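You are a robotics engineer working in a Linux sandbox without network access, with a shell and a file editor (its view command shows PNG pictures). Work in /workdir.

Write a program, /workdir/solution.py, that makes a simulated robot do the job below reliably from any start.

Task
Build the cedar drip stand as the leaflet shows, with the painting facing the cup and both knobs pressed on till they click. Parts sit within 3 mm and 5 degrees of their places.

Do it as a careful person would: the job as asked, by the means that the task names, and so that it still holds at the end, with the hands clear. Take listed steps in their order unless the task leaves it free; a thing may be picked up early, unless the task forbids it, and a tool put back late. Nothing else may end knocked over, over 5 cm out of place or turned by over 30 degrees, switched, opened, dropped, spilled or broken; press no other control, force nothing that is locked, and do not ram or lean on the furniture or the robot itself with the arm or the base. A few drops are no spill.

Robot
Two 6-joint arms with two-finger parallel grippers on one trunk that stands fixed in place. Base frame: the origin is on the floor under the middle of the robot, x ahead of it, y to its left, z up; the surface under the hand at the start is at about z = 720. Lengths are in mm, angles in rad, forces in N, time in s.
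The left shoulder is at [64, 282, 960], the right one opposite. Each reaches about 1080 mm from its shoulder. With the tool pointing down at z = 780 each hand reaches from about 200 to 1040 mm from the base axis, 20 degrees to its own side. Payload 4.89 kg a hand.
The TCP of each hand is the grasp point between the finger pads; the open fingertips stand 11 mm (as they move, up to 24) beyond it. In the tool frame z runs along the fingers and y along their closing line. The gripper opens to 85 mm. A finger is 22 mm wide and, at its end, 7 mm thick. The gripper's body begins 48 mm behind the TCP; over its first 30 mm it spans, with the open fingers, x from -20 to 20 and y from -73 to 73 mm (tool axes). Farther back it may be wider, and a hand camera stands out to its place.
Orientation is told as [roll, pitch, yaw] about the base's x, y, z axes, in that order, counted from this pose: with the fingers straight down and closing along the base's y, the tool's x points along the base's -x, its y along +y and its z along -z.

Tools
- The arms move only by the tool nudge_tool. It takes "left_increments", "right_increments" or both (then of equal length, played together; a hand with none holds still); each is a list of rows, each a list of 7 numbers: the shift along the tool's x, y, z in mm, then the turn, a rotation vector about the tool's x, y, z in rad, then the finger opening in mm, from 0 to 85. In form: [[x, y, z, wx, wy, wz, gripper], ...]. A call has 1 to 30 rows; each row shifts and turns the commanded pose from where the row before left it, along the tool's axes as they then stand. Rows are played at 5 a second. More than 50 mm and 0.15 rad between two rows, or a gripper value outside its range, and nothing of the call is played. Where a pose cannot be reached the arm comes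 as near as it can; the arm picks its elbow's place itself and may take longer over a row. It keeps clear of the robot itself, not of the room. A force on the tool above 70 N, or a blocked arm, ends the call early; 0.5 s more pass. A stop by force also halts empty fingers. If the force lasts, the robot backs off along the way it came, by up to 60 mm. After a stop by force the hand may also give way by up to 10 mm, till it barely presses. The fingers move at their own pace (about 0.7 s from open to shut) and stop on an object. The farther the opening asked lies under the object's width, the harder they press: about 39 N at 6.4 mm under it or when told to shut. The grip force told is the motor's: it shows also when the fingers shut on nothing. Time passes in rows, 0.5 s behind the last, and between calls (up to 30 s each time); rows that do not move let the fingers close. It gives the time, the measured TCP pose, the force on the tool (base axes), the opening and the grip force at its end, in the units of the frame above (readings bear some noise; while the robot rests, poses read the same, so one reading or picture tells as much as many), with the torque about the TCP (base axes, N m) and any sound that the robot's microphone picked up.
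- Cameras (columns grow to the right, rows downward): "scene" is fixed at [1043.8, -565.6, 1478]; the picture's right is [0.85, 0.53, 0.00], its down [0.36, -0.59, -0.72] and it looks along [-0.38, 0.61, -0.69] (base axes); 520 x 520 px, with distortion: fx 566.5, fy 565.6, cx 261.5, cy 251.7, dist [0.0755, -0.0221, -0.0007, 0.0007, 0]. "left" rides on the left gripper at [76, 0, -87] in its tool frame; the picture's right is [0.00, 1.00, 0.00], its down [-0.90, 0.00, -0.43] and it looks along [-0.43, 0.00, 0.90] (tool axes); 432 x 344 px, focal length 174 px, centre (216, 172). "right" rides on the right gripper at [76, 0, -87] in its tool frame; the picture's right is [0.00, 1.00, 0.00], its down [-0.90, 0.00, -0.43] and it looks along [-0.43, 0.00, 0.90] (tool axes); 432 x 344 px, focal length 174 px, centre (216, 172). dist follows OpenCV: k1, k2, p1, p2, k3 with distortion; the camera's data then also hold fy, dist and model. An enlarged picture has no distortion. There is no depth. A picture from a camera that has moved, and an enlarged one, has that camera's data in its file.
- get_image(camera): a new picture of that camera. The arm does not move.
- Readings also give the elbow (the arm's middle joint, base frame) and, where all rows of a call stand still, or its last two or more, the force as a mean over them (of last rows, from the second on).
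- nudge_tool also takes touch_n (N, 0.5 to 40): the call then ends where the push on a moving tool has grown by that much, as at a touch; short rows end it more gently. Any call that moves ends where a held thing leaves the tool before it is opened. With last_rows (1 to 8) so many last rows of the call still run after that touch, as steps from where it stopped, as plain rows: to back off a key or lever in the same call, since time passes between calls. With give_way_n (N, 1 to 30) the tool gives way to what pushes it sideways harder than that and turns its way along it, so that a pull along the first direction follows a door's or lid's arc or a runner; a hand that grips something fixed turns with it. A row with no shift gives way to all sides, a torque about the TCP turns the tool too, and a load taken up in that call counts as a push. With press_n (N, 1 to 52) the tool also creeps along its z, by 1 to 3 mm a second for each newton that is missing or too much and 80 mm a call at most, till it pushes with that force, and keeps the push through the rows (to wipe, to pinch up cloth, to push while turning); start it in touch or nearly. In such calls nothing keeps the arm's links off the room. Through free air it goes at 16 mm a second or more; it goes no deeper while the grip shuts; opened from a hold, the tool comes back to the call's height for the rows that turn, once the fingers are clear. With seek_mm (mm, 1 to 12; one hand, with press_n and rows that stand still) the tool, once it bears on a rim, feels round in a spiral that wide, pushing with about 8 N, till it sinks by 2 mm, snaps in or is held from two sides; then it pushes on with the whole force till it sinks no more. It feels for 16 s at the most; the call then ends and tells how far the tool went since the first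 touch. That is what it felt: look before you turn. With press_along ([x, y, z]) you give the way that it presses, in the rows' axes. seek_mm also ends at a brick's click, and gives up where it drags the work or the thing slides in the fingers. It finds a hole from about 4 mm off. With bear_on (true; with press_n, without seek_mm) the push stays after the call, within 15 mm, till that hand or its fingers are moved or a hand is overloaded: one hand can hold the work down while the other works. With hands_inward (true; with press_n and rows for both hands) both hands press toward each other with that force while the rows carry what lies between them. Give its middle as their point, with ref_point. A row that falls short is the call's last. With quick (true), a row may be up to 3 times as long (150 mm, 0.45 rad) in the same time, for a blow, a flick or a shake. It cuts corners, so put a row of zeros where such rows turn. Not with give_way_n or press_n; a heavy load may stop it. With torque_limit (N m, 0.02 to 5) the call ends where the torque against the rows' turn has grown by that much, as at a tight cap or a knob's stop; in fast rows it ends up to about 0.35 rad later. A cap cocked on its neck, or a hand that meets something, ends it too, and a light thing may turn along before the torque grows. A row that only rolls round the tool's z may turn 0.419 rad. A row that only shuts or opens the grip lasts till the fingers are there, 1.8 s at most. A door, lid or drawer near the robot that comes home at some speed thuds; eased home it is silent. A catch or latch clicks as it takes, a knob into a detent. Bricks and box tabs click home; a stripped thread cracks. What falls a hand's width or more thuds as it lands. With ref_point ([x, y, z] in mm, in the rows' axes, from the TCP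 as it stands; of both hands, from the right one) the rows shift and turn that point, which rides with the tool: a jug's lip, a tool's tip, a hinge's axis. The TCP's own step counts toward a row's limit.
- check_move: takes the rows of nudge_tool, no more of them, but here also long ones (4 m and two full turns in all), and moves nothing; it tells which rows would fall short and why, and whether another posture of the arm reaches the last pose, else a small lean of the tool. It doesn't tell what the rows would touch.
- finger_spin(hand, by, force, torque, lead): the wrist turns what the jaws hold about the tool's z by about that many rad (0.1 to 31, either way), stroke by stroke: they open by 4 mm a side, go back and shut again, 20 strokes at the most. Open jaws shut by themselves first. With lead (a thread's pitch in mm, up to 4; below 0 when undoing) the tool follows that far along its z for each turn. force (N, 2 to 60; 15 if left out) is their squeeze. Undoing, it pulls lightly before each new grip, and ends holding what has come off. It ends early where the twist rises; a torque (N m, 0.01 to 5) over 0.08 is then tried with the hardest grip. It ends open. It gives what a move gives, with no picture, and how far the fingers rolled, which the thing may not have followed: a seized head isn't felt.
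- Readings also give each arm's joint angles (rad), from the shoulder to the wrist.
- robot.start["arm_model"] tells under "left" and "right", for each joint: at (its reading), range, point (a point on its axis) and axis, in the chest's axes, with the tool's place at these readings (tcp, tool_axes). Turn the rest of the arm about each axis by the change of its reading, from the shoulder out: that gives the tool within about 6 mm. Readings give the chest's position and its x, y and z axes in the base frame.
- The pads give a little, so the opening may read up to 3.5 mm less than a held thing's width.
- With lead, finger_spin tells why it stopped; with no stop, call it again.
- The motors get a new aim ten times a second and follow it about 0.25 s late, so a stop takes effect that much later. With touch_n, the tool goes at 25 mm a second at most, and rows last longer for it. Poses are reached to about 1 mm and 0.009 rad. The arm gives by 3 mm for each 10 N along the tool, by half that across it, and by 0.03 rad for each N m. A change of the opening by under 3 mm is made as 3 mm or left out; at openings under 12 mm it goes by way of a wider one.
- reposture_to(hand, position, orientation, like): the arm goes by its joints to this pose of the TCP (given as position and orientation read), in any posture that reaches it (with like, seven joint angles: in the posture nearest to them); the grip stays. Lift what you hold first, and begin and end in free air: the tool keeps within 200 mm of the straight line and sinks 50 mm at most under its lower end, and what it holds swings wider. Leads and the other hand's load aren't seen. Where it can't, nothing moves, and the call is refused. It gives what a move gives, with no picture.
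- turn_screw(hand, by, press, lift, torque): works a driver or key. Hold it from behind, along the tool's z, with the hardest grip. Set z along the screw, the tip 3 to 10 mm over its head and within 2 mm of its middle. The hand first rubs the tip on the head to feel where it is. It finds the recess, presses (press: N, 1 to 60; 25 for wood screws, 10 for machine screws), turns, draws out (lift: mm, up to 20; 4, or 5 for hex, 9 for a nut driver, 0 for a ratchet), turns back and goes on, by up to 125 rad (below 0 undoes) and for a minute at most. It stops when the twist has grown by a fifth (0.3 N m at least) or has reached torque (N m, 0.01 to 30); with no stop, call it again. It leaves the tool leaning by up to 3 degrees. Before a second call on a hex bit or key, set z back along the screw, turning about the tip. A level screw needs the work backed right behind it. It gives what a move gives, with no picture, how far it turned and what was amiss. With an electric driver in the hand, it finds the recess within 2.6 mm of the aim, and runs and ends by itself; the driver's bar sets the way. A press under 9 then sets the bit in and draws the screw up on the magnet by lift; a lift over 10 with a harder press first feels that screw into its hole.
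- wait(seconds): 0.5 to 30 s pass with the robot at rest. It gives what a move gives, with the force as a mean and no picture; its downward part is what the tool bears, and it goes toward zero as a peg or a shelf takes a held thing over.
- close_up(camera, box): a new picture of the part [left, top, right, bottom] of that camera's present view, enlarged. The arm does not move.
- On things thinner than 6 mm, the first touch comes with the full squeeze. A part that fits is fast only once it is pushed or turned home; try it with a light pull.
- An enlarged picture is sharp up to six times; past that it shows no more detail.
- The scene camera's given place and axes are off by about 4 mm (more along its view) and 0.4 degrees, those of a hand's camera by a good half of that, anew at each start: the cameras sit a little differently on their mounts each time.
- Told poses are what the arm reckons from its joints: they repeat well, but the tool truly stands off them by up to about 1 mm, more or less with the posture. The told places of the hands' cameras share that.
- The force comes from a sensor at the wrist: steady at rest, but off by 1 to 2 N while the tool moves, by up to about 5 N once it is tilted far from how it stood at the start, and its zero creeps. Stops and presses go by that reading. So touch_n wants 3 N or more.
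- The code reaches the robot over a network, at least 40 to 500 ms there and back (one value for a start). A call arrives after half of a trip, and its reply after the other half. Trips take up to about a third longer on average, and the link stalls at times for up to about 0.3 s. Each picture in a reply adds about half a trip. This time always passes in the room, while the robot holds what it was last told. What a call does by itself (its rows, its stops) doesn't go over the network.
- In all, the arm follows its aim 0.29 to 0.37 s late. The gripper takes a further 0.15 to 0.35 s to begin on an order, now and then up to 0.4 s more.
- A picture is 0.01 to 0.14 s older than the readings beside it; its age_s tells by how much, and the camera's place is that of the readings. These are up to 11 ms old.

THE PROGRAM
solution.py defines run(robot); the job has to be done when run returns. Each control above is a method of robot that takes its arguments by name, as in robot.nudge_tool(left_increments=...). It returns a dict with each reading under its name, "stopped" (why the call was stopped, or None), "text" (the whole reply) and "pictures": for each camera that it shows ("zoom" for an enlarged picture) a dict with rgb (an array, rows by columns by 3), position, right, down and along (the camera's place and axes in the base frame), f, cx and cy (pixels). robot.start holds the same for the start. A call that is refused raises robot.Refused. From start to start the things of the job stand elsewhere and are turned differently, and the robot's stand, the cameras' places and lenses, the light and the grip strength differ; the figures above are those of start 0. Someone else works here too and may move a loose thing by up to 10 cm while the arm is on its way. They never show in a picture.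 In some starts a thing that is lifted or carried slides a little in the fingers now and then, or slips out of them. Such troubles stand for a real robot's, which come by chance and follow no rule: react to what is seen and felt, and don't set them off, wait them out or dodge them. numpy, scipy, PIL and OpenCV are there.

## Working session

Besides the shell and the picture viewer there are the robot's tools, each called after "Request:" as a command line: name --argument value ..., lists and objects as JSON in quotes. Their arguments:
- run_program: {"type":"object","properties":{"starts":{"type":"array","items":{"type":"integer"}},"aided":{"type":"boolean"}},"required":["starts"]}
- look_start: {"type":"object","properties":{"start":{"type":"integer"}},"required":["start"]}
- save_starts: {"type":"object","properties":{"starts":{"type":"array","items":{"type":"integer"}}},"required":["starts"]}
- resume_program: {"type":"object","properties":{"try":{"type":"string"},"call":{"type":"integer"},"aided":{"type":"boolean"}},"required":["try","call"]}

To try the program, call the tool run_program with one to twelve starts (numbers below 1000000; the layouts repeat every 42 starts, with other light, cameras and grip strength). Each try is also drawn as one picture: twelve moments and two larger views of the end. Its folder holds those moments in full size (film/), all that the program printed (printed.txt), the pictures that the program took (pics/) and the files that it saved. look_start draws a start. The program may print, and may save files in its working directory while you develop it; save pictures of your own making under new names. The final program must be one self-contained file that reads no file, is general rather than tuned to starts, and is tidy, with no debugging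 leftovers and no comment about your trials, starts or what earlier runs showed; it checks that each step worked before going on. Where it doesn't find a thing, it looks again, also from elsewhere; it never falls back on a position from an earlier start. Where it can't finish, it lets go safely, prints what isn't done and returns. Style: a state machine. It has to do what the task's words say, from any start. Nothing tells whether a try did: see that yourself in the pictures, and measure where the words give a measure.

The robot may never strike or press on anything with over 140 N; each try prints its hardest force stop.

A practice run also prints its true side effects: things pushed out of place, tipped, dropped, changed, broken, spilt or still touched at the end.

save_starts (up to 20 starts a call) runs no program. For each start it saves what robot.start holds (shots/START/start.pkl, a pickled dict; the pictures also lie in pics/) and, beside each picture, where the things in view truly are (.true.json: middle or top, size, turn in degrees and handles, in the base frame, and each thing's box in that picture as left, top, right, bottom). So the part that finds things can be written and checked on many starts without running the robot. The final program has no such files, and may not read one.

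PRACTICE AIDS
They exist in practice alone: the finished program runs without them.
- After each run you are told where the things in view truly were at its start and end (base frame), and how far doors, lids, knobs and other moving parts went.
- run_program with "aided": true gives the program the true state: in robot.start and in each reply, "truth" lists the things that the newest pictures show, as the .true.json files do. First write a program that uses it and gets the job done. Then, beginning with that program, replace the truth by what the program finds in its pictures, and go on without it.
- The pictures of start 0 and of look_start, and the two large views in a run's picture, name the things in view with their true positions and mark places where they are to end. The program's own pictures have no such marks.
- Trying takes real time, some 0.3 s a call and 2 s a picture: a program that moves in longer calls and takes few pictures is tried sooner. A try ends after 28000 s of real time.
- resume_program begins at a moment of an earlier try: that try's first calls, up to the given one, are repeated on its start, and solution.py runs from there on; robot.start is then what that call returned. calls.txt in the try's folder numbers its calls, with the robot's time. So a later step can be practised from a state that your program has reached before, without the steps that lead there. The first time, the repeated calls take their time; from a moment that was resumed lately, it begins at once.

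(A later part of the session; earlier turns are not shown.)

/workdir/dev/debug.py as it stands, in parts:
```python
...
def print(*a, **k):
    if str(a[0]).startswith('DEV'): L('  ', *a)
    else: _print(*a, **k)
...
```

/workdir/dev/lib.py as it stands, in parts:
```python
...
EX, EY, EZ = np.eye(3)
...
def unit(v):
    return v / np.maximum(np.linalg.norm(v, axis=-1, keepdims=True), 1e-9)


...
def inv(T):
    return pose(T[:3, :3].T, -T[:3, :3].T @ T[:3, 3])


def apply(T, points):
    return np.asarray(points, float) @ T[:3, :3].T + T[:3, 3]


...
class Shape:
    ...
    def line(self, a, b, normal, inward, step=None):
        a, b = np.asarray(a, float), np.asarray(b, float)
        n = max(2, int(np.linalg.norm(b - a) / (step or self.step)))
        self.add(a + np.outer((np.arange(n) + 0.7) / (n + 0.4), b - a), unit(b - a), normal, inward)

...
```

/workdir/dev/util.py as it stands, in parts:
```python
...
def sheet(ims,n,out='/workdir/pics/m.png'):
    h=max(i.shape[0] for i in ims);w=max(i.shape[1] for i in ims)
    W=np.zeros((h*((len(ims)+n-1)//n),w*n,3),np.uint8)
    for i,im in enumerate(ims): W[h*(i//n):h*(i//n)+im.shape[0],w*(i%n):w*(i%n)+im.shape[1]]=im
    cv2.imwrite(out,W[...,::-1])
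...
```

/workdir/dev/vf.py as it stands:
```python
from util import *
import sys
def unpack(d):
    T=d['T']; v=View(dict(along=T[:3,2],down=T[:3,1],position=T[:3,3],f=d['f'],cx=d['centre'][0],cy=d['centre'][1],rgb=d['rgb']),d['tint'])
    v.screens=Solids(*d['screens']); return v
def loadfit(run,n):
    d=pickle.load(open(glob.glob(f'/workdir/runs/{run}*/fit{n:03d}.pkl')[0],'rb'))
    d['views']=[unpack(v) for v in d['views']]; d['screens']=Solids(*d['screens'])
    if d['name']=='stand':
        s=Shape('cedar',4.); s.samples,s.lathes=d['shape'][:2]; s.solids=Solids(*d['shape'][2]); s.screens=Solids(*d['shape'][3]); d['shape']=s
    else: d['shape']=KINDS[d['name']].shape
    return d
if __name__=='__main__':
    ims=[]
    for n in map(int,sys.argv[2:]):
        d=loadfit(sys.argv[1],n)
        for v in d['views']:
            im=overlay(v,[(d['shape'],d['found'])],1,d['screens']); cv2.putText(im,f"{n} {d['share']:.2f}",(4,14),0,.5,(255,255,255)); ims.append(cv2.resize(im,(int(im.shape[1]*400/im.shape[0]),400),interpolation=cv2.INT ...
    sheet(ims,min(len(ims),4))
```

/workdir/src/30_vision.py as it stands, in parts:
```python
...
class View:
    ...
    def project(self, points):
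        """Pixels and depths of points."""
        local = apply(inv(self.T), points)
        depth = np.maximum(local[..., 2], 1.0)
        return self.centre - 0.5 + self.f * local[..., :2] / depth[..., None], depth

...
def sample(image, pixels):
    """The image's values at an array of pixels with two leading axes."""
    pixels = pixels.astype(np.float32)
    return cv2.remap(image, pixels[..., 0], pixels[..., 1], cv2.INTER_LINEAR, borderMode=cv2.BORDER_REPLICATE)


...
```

View /workdir/pics/m.png

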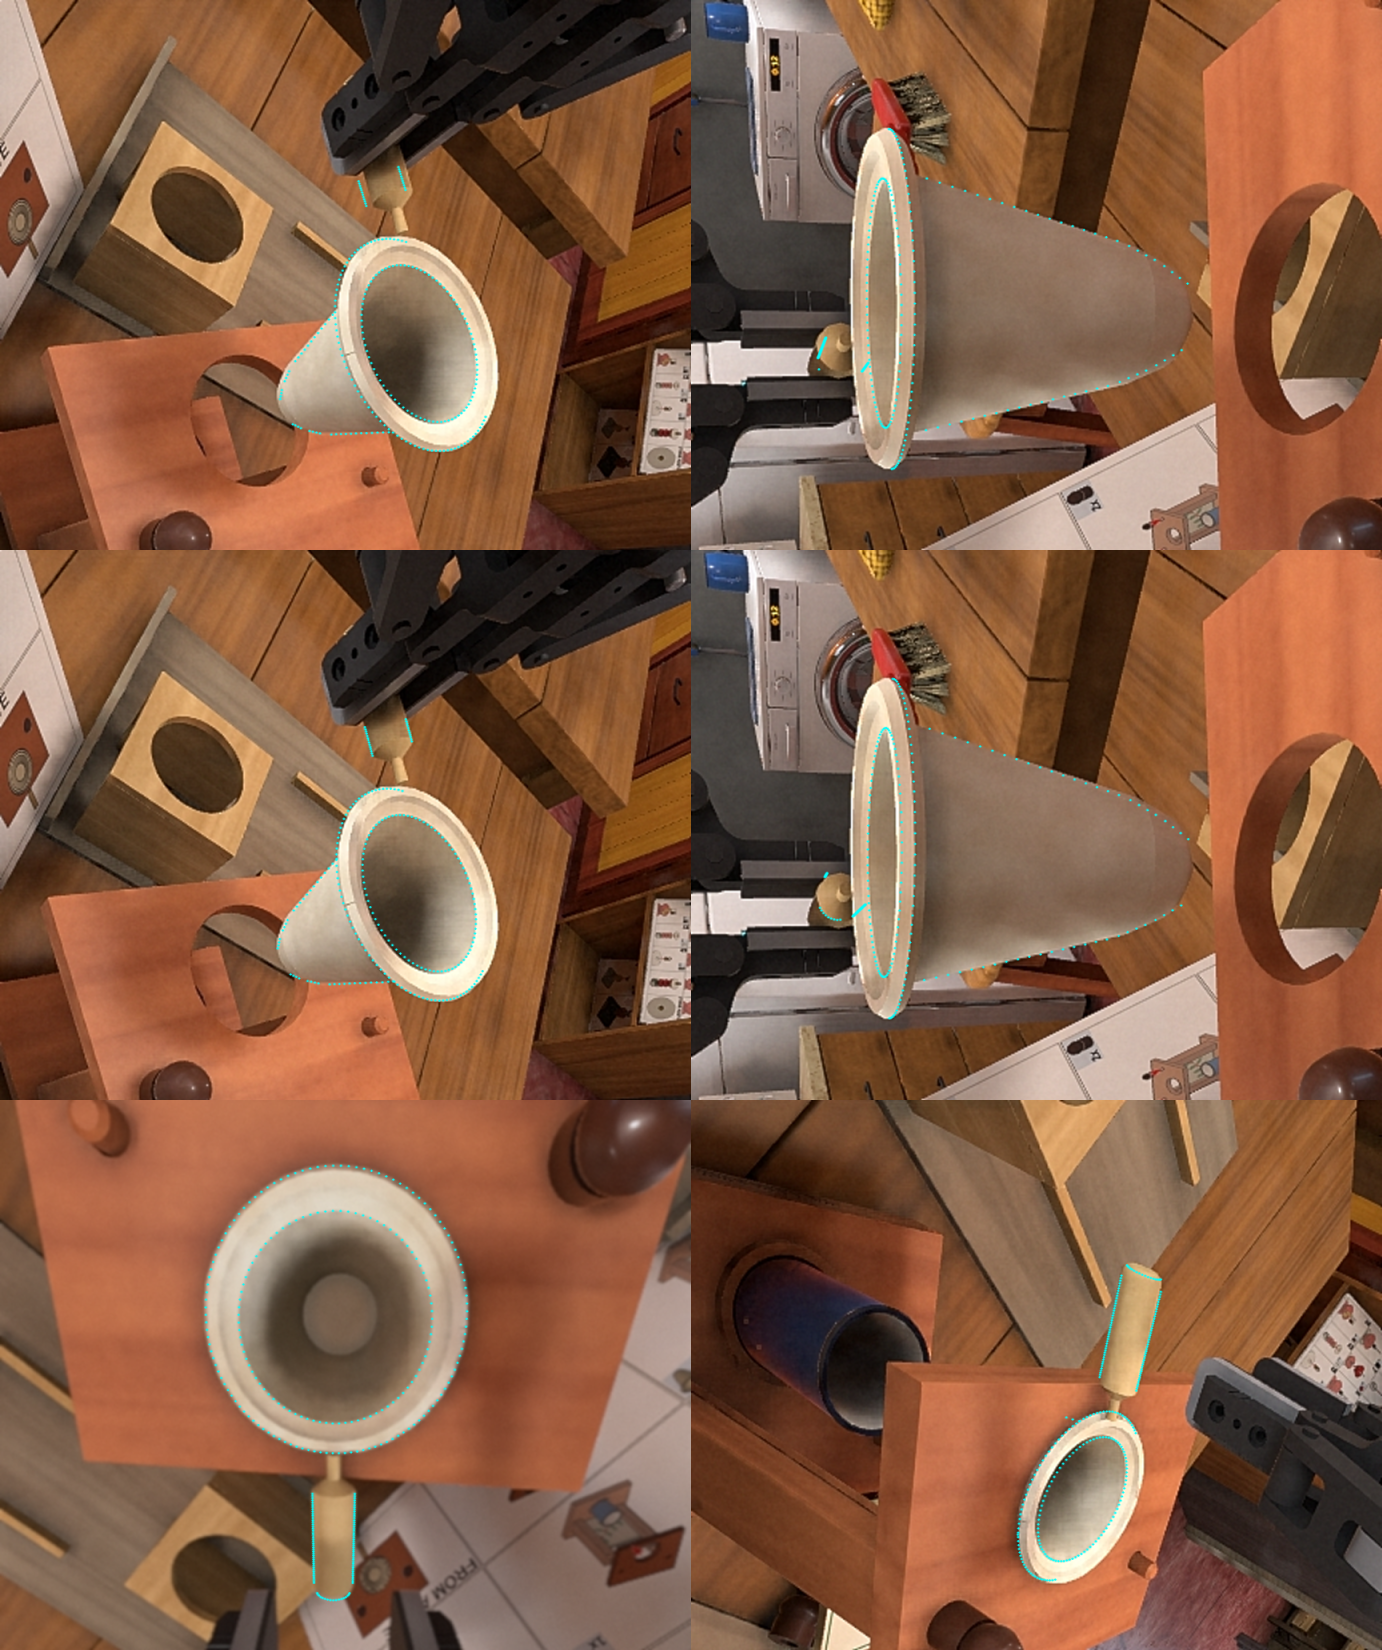

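```bash
cd /workdir/dev && python - <<'E'
from vf import *
ims=[]
for run,n,i in (('021_start11',177,1),('021_start7',219,1),('021_start10',180,1),('018_start6',206,1)):
    d=loadfit(run,n); T=d['found']
    v=min(d['views'],key=lambda v:abs(unit(apply(inv(T),v.eye))[2])); e=apply(inv(T),v.eye); print(e)
    side=unit(np.cross(EZ,e))
    a,b=np.meshgrid(np.arange(-45,45,.1),np.arange(16,-12,-.1)); P=apply(T,a[...,None]*side+b[...,None]*EZ)
    im=sample(v.rgb,v.project(P)[0]).astype(np.uint8).copy()
    for z in (0,5,10): cv2.line(im,(0,int((16-z)*10)),(900,int((16-z)*10)),(0,255,255),1)
    for r in (-38,-30,30,38): cv2.line(im,(int((r+45)*10),0),(int((r+45)*10),280),(0,255,0),1)
    ims.append(im)
d=loadfit('021_start11',193); T=d['found']; v=d['views'][0]; print(apply(inv(T),v.eye))
a,b=np.meshgrid(np.arange(-92,-2,.1),np.arange(14,-14,-.1)); P=apply(T,a[...,None]*EY+b[...,None]*EX+4*EZ)
im=sample(v.rgb,v.project(P)[0]).astype(np.uint8).copy()
for r in (-88,-50,-38,-34,-30,-28): cv2.line(im,(int((r+92)*10),0),(int((r+92)*10),60),(0,255,0),1)
ims.append(im)
sheet(ims,2)
E
```

```text
[ 36.06 212.73  34.96]
[ 62.58 203.33  44.33]
[ 31.09 214.87  40.1 ]
[207.83 -85.27  91.37]
[  6.91   6.29 158.48]
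```

View /workdir/pics/m.png

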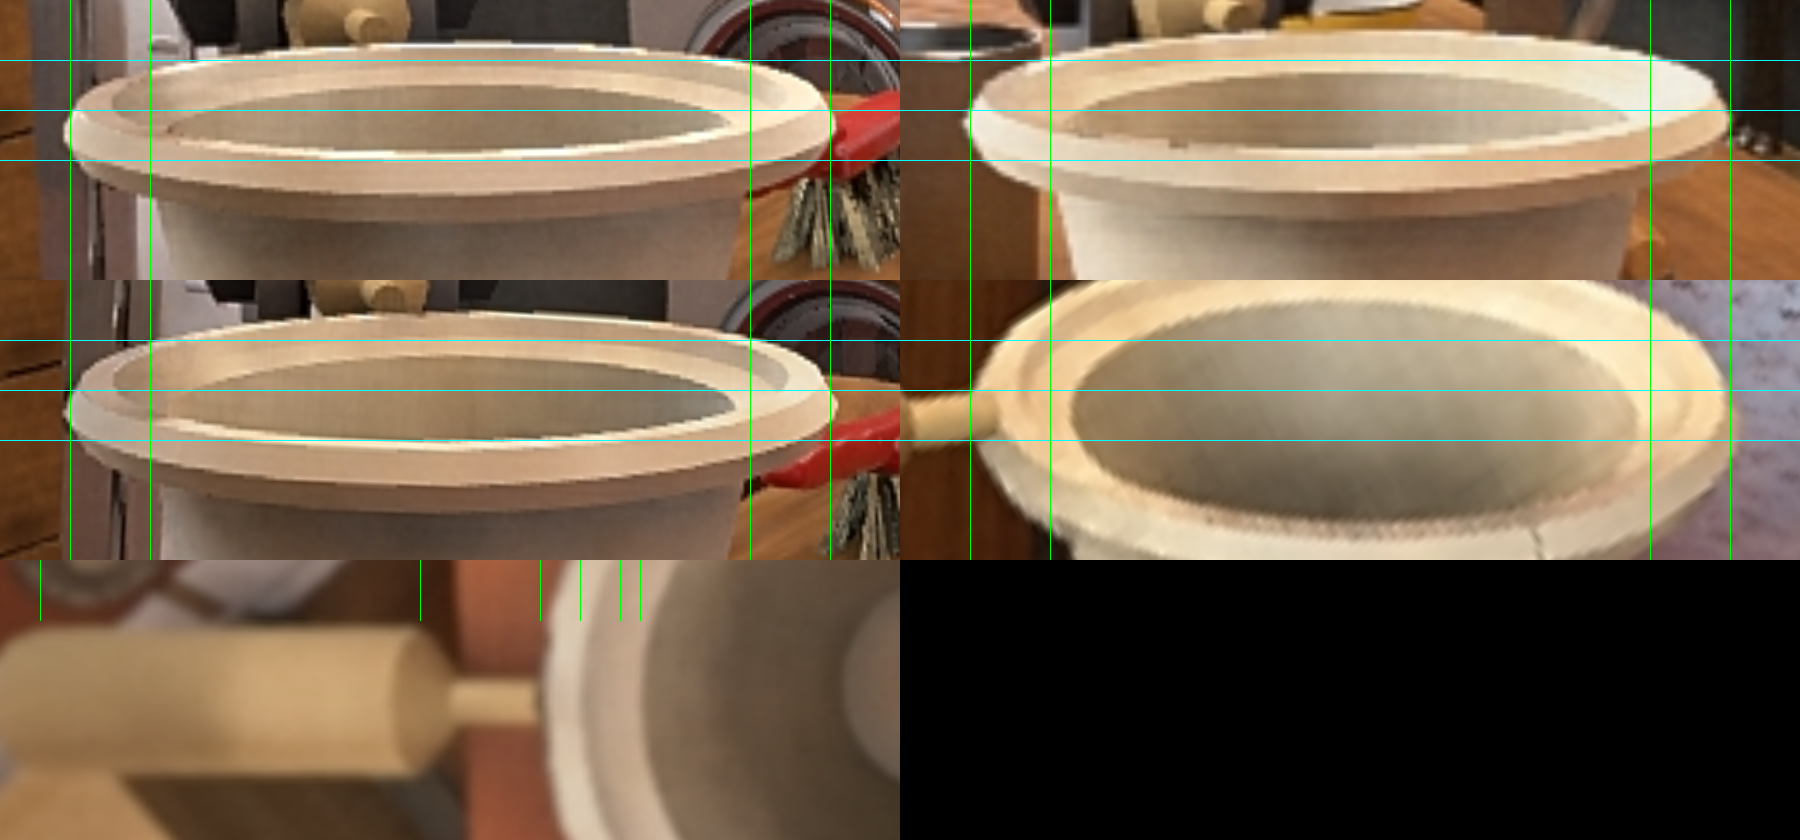

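```bash
cd /workdir && ls && wc -l src/*.py && cat build.sh mk.sh mkd.sh && cat src/10_geometry.py src/20_shapes.py
```

```text
__pycache__
bak
build.sh
dev
mk.sh
mkd.sh
mont.py
pics
runs
shots
solution.py
src
start0
tab.py
   198 src/10_geometry.py
   243 src/20_shapes.py
   340 src/30_vision.py
   282 src/40_arm.py
   200 src/50_parts.py
   340 src/60_bench.py
   264 src/70_lookout.py
   468 src/80_builder.py
  2335 total
#!/bin/bash
cd /workdir; cat src/*.py > dev/lib.py
#!/bin/bash
# usage: mk.sh [STOP_AFTER] [RESUME]
cd /workdir; ./build.sh
{ cat dev/lib.py; echo; echo "STOP_AFTER='$1'; RESUME='$2'"; echo "STATES='start next_step locate choose_way grasp carry set_down align insert release press check recover give_up inspect finish'.split()"; cat dev/debug.py; } > solution.py
python -m py_compile solution.py && python -m pyflakes dev/lib.py 2>/dev/null; true
#!/bin/bash
# usage: mkd.sh 'python settings' [STOP_AFTER] [RESUME]
cd /workdir; ./mk.sh "$2" "$3"; { echo "DROPS={}; TIMES={}; SEED=0; SKIP_FLAT=False"; cat dev/drops.py; echo "$1"; } >> solution.py; python -m py_compile solution.py
"""Builds the cedar drip stand: base, posts, panel, cup, top board, knobs, sock.

Every part is found by fitting its shape to the edges in the pictures. Grasps and
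paths are picked with a model of the arms and of what stands on the table. A state
machine takes the leaflet's steps in order and checks each one before the next.
Poses are 4x4 matrices in the robot's base frame; lengths are in mm.
"""
import contextlib
import itertools

import cv2
import numpy as np
from scipy import ndimage
from scipy.sparse import csgraph
from scipy.spatial.transform import Rotation

EX, EY, EZ = np.eye(3)
DOWN = np.diag([-1.0, 1.0, -1.0])
HANDS = ("left", "right")
RANDOM = np.random.default_rng(0)
rad = np.radians


class Setback(Exception):
    """A step did not go as it should; the state machine decides what follows."""


# ---------------------------------------------------------------- poses

def vec(*values):
    return np.array(values, float)


def unit(v):
    return v / np.maximum(np.linalg.norm(v, axis=-1, keepdims=True), 1e-9)


def turn(rotvec):
    return cv2.Rodrigues(np.asarray(rotvec, float))[0]


def turn_of(R):
    return Rotation.from_matrix(R).as_rotvec()


def about(axis, degrees):
    return turn(axis * rad(degrees))


def pose(R=None, p=(0, 0, 0)):
    T = np.eye(4)
    if R is not None:
        T[:3, :3] = R
    T[:3, 3] = p
    return T


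def at(x, y, z, yaw=0.0):
    return pose(about(EZ, yaw), (x, y, z))


def inv(T):
    return pose(T[:3, :3].T, -T[:3, :3].T @ T[:3, 3])


def apply(T, points):
    return np.asarray(points, float) @ T[:3, :3].T + T[:3, 3]


def shifted(T, by):
    return pose(T[:3, :3], T[:3, 3] + by)


def raised(T, height):
    return shifted(T, EZ * height)


def backed(T, distance):
    return shifted(T, -T[:3, 2] * distance)


def frame(z, y):
    """The rotation with this z axis whose y axis is nearest to the given one."""
    z = unit(np.asarray(z, float))
    x = unit(np.cross(y, z))
    return np.column_stack([x, np.cross(z, x), z])


def blend(A, B, share):
    R = A[:3, :3] @ turn(share * turn_of(A[:3, :3].T @ B[:3, :3]))
    return pose(R, A[:3, 3] + share * (B[:3, 3] - A[:3, 3]))


def gap(A, B):
    """Distance in mm and angle in degrees between two poses."""
    angle = np.linalg.norm(turn_of(A[:3, :3].T @ B[:3, :3]))
    return np.linalg.norm(A[:3, 3] - B[:3, 3]), np.degrees(angle)


def yaw_of(T):
    return np.degrees(np.arctan2(T[1, 0], T[0, 0]))


def tilt_of(T):
    return np.degrees(np.arccos(np.clip(T[2, 2], -1, 1)))


def wrap(degrees):
    return (degrees + 180.0) % 360.0 - 180.0


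class Solids:
    """Boxes with rounded edges; a cylinder is a box that is rounded all round."""

    def __init__(self, poses=(), halves=(), radii=()):
        self.poses = np.array(poses, float).reshape(-1, 4, 4)
        self.halves = np.array(halves, float).reshape(-1, 3)
        self.radii = np.array(radii, float).reshape(-1)

    @staticmethod
    def box(x, y, z, T=np.eye(4), radius=0.0):
        low, high = np.array([x, y, z], float).T
        return Solids([T @ pose(p=(low + high) / 2)], [abs(high - low) / 2], [radius])

    @staticmethod
    def cylinder(radius, z, T=np.eye(4)):
        return Solids.box((-radius, radius), (-radius, radius), z, T, radius)

    def __add__(self, other):
        return Solids(np.concatenate([self.poses, other.poses]),
                      np.concatenate([self.halves, other.halves]),
                      np.concatenate([self.radii, other.radii]))

    def placed(self, T):
        return Solids(T @ self.poses, self.halves, self.radii)

    def local(self, points):
        offsets = np.einsum("bi,bij->bj", self.poses[:, :3, 3], self.poses[:, :3, :3])
        return points @ self.poses[:, :3, :3] - offsets[:, None]

    def grown(self, by):
        return Solids(self.poses, self.halves + by, self.radii + by * (self.radii > 0))

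    def distances(self, points):
        """Signed distances from each solid (rows) to each point (columns)."""
        d = abs(self.local(points)) - self.halves[:, None]
        r = self.radii[:, None]
        u, v, w = d[..., 0] + r, d[..., 1] + r, d[..., 2]
        side = np.sqrt(np.maximum(u, 0) ** 2 + np.maximum(v, 0) ** 2) + np.minimum(np.maximum(u, v), 0) - r
        return np.sqrt(np.maximum(side, 0) ** 2 + np.maximum(w, 0) ** 2) + np.minimum(np.maximum(side, w), 0)

    def room(self, lining):
        """The least gap between the solids and these balls, as far as it is under 60 mm."""
        rough = self.distances(lining[::8, :3]) - lining[::8, 3]
        near = rough.min(1) < 160
        close = Solids(self.poses[near], self.halves[near], self.radii[near])
        return (close.distances(lining[:, :3]) - lining[:, 3]).min(initial=60.0)

    def hide(self, eye, points, grow=0.0):
        """Which of the points the solids hide from the eye."""
        return (self.hits(eye, points, grow) < 1).any(0)

    def hits(self, eye, points, grow=0.0):
        """After what share of the way from the eye to each point (columns) each solid (rows) is met."""
        start = self.local(eye[None])
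        way = self.local(points) - start
        way[abs(way) < 1e-6] = 1e-6
        half = np.maximum(self.halves + grow, 0.05)[:, None]
        a, b = (-half - start) / way, (half - start) / way
        enter, leave = np.minimum(a, b).max(2), np.maximum(a, b).min(2)
        round_ = self.radii > 0
        if round_.any():
            s, w = start[round_, :, :2], way[round_, :, :2]
            ww, sw = (w * w).sum(2), (s * w).sum(2)
            room = sw * sw - ww * ((s * s).sum(2) - half[round_, :, 0] ** 2)
            root = np.sqrt(np.maximum(room, 0))
            enter[round_] = np.maximum(enter[round_], (-sw - root) / ww)
            leave[round_] = np.minimum(leave[round_], (-sw + root) / ww)
        return np.where((enter < leave) & (leave > 0), enter, np.inf)


def balls(solids, size):
    """Balls (x, y, z, radius) of about this radius that line the solids."""
    found = []
    for T, half, radius in zip(solids.poses, solids.halves, solids.radii):
        r = min(size, half.min())
        ticks = [np.linspace(r - h, h - r, int(np.ceil(2 * (h - r) / (1.6 * size))) + 1) for h in half]
        grid = np.array(list(itertools.product(*ticks)))
        grid = grid[(abs(grid) > half - r - 1e-6).any(1)]
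        if radius:
            spread = np.maximum(np.hypot(grid[:, 0], grid[:, 1]), 1e-6)
            grid[:, :2] *= (abs(grid[:, :2]).max(1) / spread)[:, None]
        found.append(np.column_stack([apply(T, grid), np.full(len(grid), r)]))
    return np.concatenate(found)


def moved_balls(T, B):
    return np.column_stack([apply(T, B[:, :3]), B[:, 3]])


# ---------------------------------------------------------------- shapes

class Shape:
    """A thing's edges, for the pictures, and its solids, for occlusion and clearance.

    An edge sample holds a point, its tangent, the normal of the face that it borders
    and the direction from the edge into that face. At least the share `least` of the
    samples has to show in a picture for the thing to count as seen.
    """

    def __init__(self, material, step, least=0.42):
        self.material, self.step, self.least = material, step, least
        self.samples = np.zeros((0, 4, 3))
        self.lathes = []
        self.solids = Solids()
        self.screens = Solids()

    def add(self, points, tangents, normals, inwards):
        parts = np.broadcast_arrays(points, tangents, normals, inwards)
        self.samples = np.concatenate([self.samples, np.stack(parts, 1)])

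    def line(self, a, b, normal, inward, step=None):
        a, b = np.asarray(a, float), np.asarray(b, float)
        n = max(2, int(np.linalg.norm(b - a) / (step or self.step)))
        self.add(a + np.outer((np.arange(n) + 0.7) / (n + 0.4), b - a), unit(b - a), normal, inward)

    def face(self, corners, normal, hole=False, step=None, end_step=None):
        corners = np.asarray(corners, float)
        for a, b in zip(corners, np.roll(corners, -1, 0)):
            inward = unit(np.cross(normal, b - a))
            if (inward @ (corners.mean(0) - a) < 0) != hole:
                inward = -inward
            self.line(a, b, normal, inward, end_step if end_step and a[2] == b[2] else step)

    def rectangle(self, x, y, z, normal=EZ, **options):
        corners = [(x[0], y[0], z), (x[1], y[0], z), (x[1], y[1], z), (x[0], y[1], z)]
        self.face(corners, normal, **options)

    def block(self, x, y, z, bevel=0.0, without=(), solid=True, **options):
        """A box; `without` names faces to leave out, as (axis, side)."""
        spans = np.array([x, y, z], float) + vec(bevel, -bevel)
        for axis, side in itertools.product(range(3), range(2)):
            if (axis, side) not in without:
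                corners = np.full((4, 3), spans[axis, side])
                corners[:, (axis + 1) % 3] = spans[(axis + 1) % 3, [0, 1, 1, 0]]
                corners[:, (axis + 2) % 3] = spans[(axis + 2) % 3, [0, 0, 1, 1]]
                self.face(corners, np.eye(3)[axis] * (2 * side - 1), **options)
        if solid:
            self.solid(Solids.box(x, y, z))

    def circle(self, radius, z, normal, inward, T=np.eye(4), step=None):
        """A circle about T's z axis; normal and inward are given as (radial, axial)."""
        n = max(12, int(2 * np.pi * radius / (step or self.step)))
        angles = np.arange(n) * 2 * np.pi / n
        out = np.column_stack([np.cos(angles), np.sin(angles), np.zeros(n)]) @ T[:3, :3].T
        axis = T[:3, 2]
        self.add(T[:3, 3] + radius * out + z * axis, np.cross(axis, out),
                 unit(normal[0] * out + normal[1] * axis), unit(inward[0] * out + inward[1] * axis))

    def lathe(self, profile, T=np.eye(4), step=None):
        """A turned surface, from (radius, z) points that run upward; it shows its contour."""
        profile = np.asarray(profile, float)
        rows = []
        for a, b in zip(profile, profile[1:]):
            n = max(1, int(round(np.linalg.norm(b - a) / (step or self.step))))
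            along = unit(b - a)
            rows += [[*(a + (b - a) * (i + 0.5) / n), along[1], -along[0]] for i in range(n)]
        self.lathes.append((T, np.array(rows)))

    def solid(self, solids, screen=True):
        self.solids += solids
        if screen:
            self.screens += solids

    def join(self, other, T):
        """Add another shape's edges and solids, placed at T."""
        samples = other.samples @ T[:3, :3].T
        samples[:, 0] += T[:3, 3]
        self.samples = np.concatenate([self.samples, samples])
        self.lathes += [(T @ own, rows) for own, rows in other.lathes]
        self.solids += other.solids.placed(T)
        self.screens += other.screens.placed(T)

    def contours(self, eye):
        found = []
        for T, rows in self.lathes:
            e = apply(inv(T), eye)
            r, z, nr, nz = rows.T
            cosine = (nr * r + nz * (z - e[2])) / (nr * np.hypot(e[0], e[1]) + 1e-9)
            keep = abs(cosine) < 0.98
            for side in (1, -1):
                angle = np.arctan2(e[1], e[0]) + side * np.arccos(cosine[keep])
                out = np.column_stack([np.cos(angle), np.sin(angle), 0 * angle])
                points = out * r[keep, None] + np.outer(z[keep], EZ)
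                normals = out * nr[keep, None] + np.outer(nz[keep], EZ)
                sight = unit(e - points)
                rest = np.stack([np.cross(sight, normals), sight, -normals], 1) @ T[:3, :3].T
                found.append(np.concatenate([apply(T, points)[:, None], rest], 1))
        return found

    def outline(self, eye):
        """The edge samples that can be seen from the eye, given in the shape's own frame."""
        samples = np.concatenate([self.samples] + self.contours(eye))
        samples = samples[(unit(eye - samples[:, 0]) * samples[:, 2]).sum(1) > 0.07]
        return samples[~self.screens.hide(eye, samples[:, 0] + 0.3 * samples[:, 3], -0.8)]


POST_X, POST_Y, CUP_Y = 62.0, 20.0, -24.0
BASE_HEIGHT, RING_HEIGHT, RING_RADIUS = 20.0, 4.0, 31.0
POST_LENGTH, TENON_LENGTH, PIN_LENGTH = 160.0, 18.5, 27.0
TOP_THICKNESS, SOCK_HOLE_RADIUS = 14.0, 33.0
PANEL_HEIGHT, CUP_HEIGHT, SOCK_DEPTH = 120.0, 58.0, 78.0
KNOB_HEIGHT, BALL_RADIUS = 32.0, 11.7
TABLE, TRAY_HEIGHT, HOLDER_HEIGHT = 720.0, 8.0, 90.0
HANDLE = pose(frame(-EY, EZ), (0, 0, 7))
SHEET = pose(about(EY, -30.0))


def make_base():
    """Origin in the middle of the top face; the mortises lie toward +y, the back."""
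    s = Shape("cedar", 4.0)
    s.block((-85, 85), (-70, 70), (-BASE_HEIGHT, 0), without=[(2, 0)])
    for x in (-POST_X, POST_X):
        s.rectangle((x - 7.4, x + 7.4), (POST_Y - 12.4, POST_Y + 12.4), 0, hole=True, step=1.5)
    ring = at(0, CUP_Y, 0)
    s.circle(RING_RADIUS, RING_HEIGHT, (0, 1), (-1, 0), ring)
    s.circle(RING_RADIUS - 4.4, RING_HEIGHT, (0, 1), (1, 0), ring)
    s.solid(Solids.cylinder(RING_RADIUS, (0, RING_HEIGHT), ring), screen=False)
    return s


def make_post():
    """Origin in the middle of the lower shoulder, z up to the pin, the groove toward +x."""
    s = Shape("cedar", 5.0)
    body, tip = (0, POST_LENGTH), POST_LENGTH + PIN_LENGTH
    s.block((-12, 6), (-20, 20), body, bevel=0.3, end_step=1.5, without=[(0, 1)])
    s.block((6, 12), (-20, -4), body, bevel=0.3, end_step=1.5, without=[(0, 0)])
    s.block((6, 12), (4, 20), body, bevel=0.3, end_step=1.5, without=[(0, 0)])
    s.block((-7, 7), (-12, 12), (1.7 - TENON_LENGTH, 0), step=1.2, without=[(2, 1), (2, 0)], solid=False)
    s.rectangle((-5.3, 5.3), (-10.3, 10.3), -TENON_LENGTH, -EZ, step=1.5)
    s.solid(Solids.box((-7, 7), (-12, 12), (-TENON_LENGTH, 0)))
    s.lathe([(5, POST_LENGTH), (5, tip - 1.7)], step=1.2)
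    s.circle(3.3, tip, (0, 1), (-1, 0), step=1.2)
    s.circle(5, tip - 1.7, (1, 1), (-1, 1), step=1.2)
    s.solid(Solids.cylinder(5, (POST_LENGTH, tip)))
    return s


def make_panel():
    """Origin in the middle of the lower edge; the painting with its border faces -y."""
    s = Shape("any", 3.0, 0.55)
    s.block((-55, 55), (-3, 3), (0, PANEL_HEIGHT), bevel=0.15)
    for inset in (3.8, 5.3):
        x, low, high = 55 - inset, inset, PANEL_HEIGHT - inset
        s.face([(-x, -3, low), (x, -3, low), (x, -3, high), (-x, -3, high)], -EY, step=6.0)
    return s


def make_cup():
    """Origin in the middle of the foot."""
    s = Shape("any", 2.0, 0.65)
    s.lathe([(24.9, 3.5), (27.6, CUP_HEIGHT - 2)])
    s.circle(28.4, CUP_HEIGHT, (0.5, 1), (-1, 0))
    s.circle(25.1, CUP_HEIGHT, (0, 1), (1, 0))
    s.circle(24.7, 2.3, (1, -0.05), (0, 1))
    s.solid(Solids.cylinder(26, (0, CUP_HEIGHT / 2)) + Solids.cylinder(28, (CUP_HEIGHT / 2, CUP_HEIGHT)), False)
    return s


def make_top():
    """Origin in the middle of the underside; the pin holes lie toward +y."""
    s = Shape("cedar", 4.0)
    z, r = (0, TOP_THICKNESS), SOCK_HOLE_RADIUS
    s.block((-85, 85), (-70, 70), z, solid=False)
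    for level, up in zip(z, (-1, 1)):
        s.circle(r - 0.1, level, (0, up), (1, 0), at(0, CUP_Y, 0), 3.0)
        for x in (-POST_X, POST_X):
            s.circle(5.2, level, (0, up), (1, 0), at(x, POST_Y, 0), 1.0)
    s.solid(Solids.box((-85, -r), (-70, 70), z) + Solids.box((r, 85), (-70, 70), z)
            + Solids.box((-r, r), (CUP_Y + r, 70), z) + Solids.box((-r, r), (-70, CUP_Y - r), z))
    return s


def make_knob():
    """Origin in the mouth of the bore, z toward the ball."""
    s = Shape("dim", 1.0, 0.58)
    angles = rad(np.arange(-25, 90, 5.0))
    s.lathe([(10.9, 0), (10.9, 14)])
    s.lathe(np.column_stack([BALL_RADIUS * np.cos(angles), KNOB_HEIGHT + BALL_RADIUS * (np.sin(angles) - 1)]))
    s.circle(10.9, 0, (1, 0), (0, 1))
    s.circle(10.9, 0, (0, -1), (-1, 0))
    s.circle(4.9, 0, (0, -1), (1, 0))
    s.circle(10.9, 14, (1, 0), (0, -1), step=1.5)
    s.solid(Solids.cylinder(12, (0, KNOB_HEIGHT)), screen=False)
    s.screens += Solids.cylinder(11, (0, 25))
    return s


def make_sock():
    """Origin under the middle of the ring, the handle toward -y."""
    s = Shape("any", 2.0, 0.5)
    s.circle(28, 4.2, (0, 1), (1, 0))
    s.circle(37.9, 3.2, (1, 1), (-1, 0))
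    s.circle(37.9, 1.5, (0.2, -1), (-1, 0))
    s.lathe([(8, -75), (13.4, -65), (17.4, -55), (29, -4)], step=3.0)
    s.lathe([(7, 50), (7, 85)], HANDLE, 0.8)
    s.circle(6, 88.3, (1, 0), (0, -1), HANDLE, 1.0)
    s.solid(Solids.cylinder(38, (0, 6)) + Solids.cylinder(7, (46, 88), HANDLE) + Solids.cylinder(28, (-26, 0))
            + Solids.cylinder(22, (-52, -26)) + Solids.cylinder(15, (-SOCK_DEPTH, -52)), screen=False)
    s.screens += Solids.cylinder(37, (1, 4.2)) + Solids.cylinder(23, (-28, 1)) + Solids.cylinder(17, (-55, -28))
    return s


def make_tray():
    """Origin in the middle of the top face; the lip is at the -x end."""
    s = Shape("grey", 8.0, 0.35)
    s.block((-155, 155), (-120, 120), (-TRAY_HEIGHT, 0), without=[(2, 0), (0, 0)])
    s.block((-155, -147), (-120, 120), (0, 22), without=[(2, 0)])
    return s


def make_leaflet():
    """Origin in the middle of the sheet's foot; it faces +x and leans back on its prop."""
    s = Shape("any", 8.0)
    s.face(apply(SHEET, [(0, -210, 0), (0, 210, 0), (0, 210, 302), (0, -210, 302)]), SHEET[:3, 0])
    s.solid(Solids.box((-4, 5), (-210, 210), (0, 304), SHEET))
    s.solid(Solids.box((-195, -70), (-210, 210), (0, 130)), screen=False)
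    return s


def make_bowl():
    """The white collecting cup, which is only to be kept clear of."""
    s = Shape("any", 4.0, 0.55)
    s.circle(50, 50, (0, 1), (-1, 0))
    s.solid(Solids.cylinder(52, (0, 50)))
    return s


BASE, POST, PANEL, CUP = make_base(), make_post(), make_panel(), make_cup()
TOP, KNOB, SOCK = make_top(), make_knob(), make_sock()
TRAY, LEAFLET, BOWL = make_tray(), make_leaflet(), make_bowl()
```

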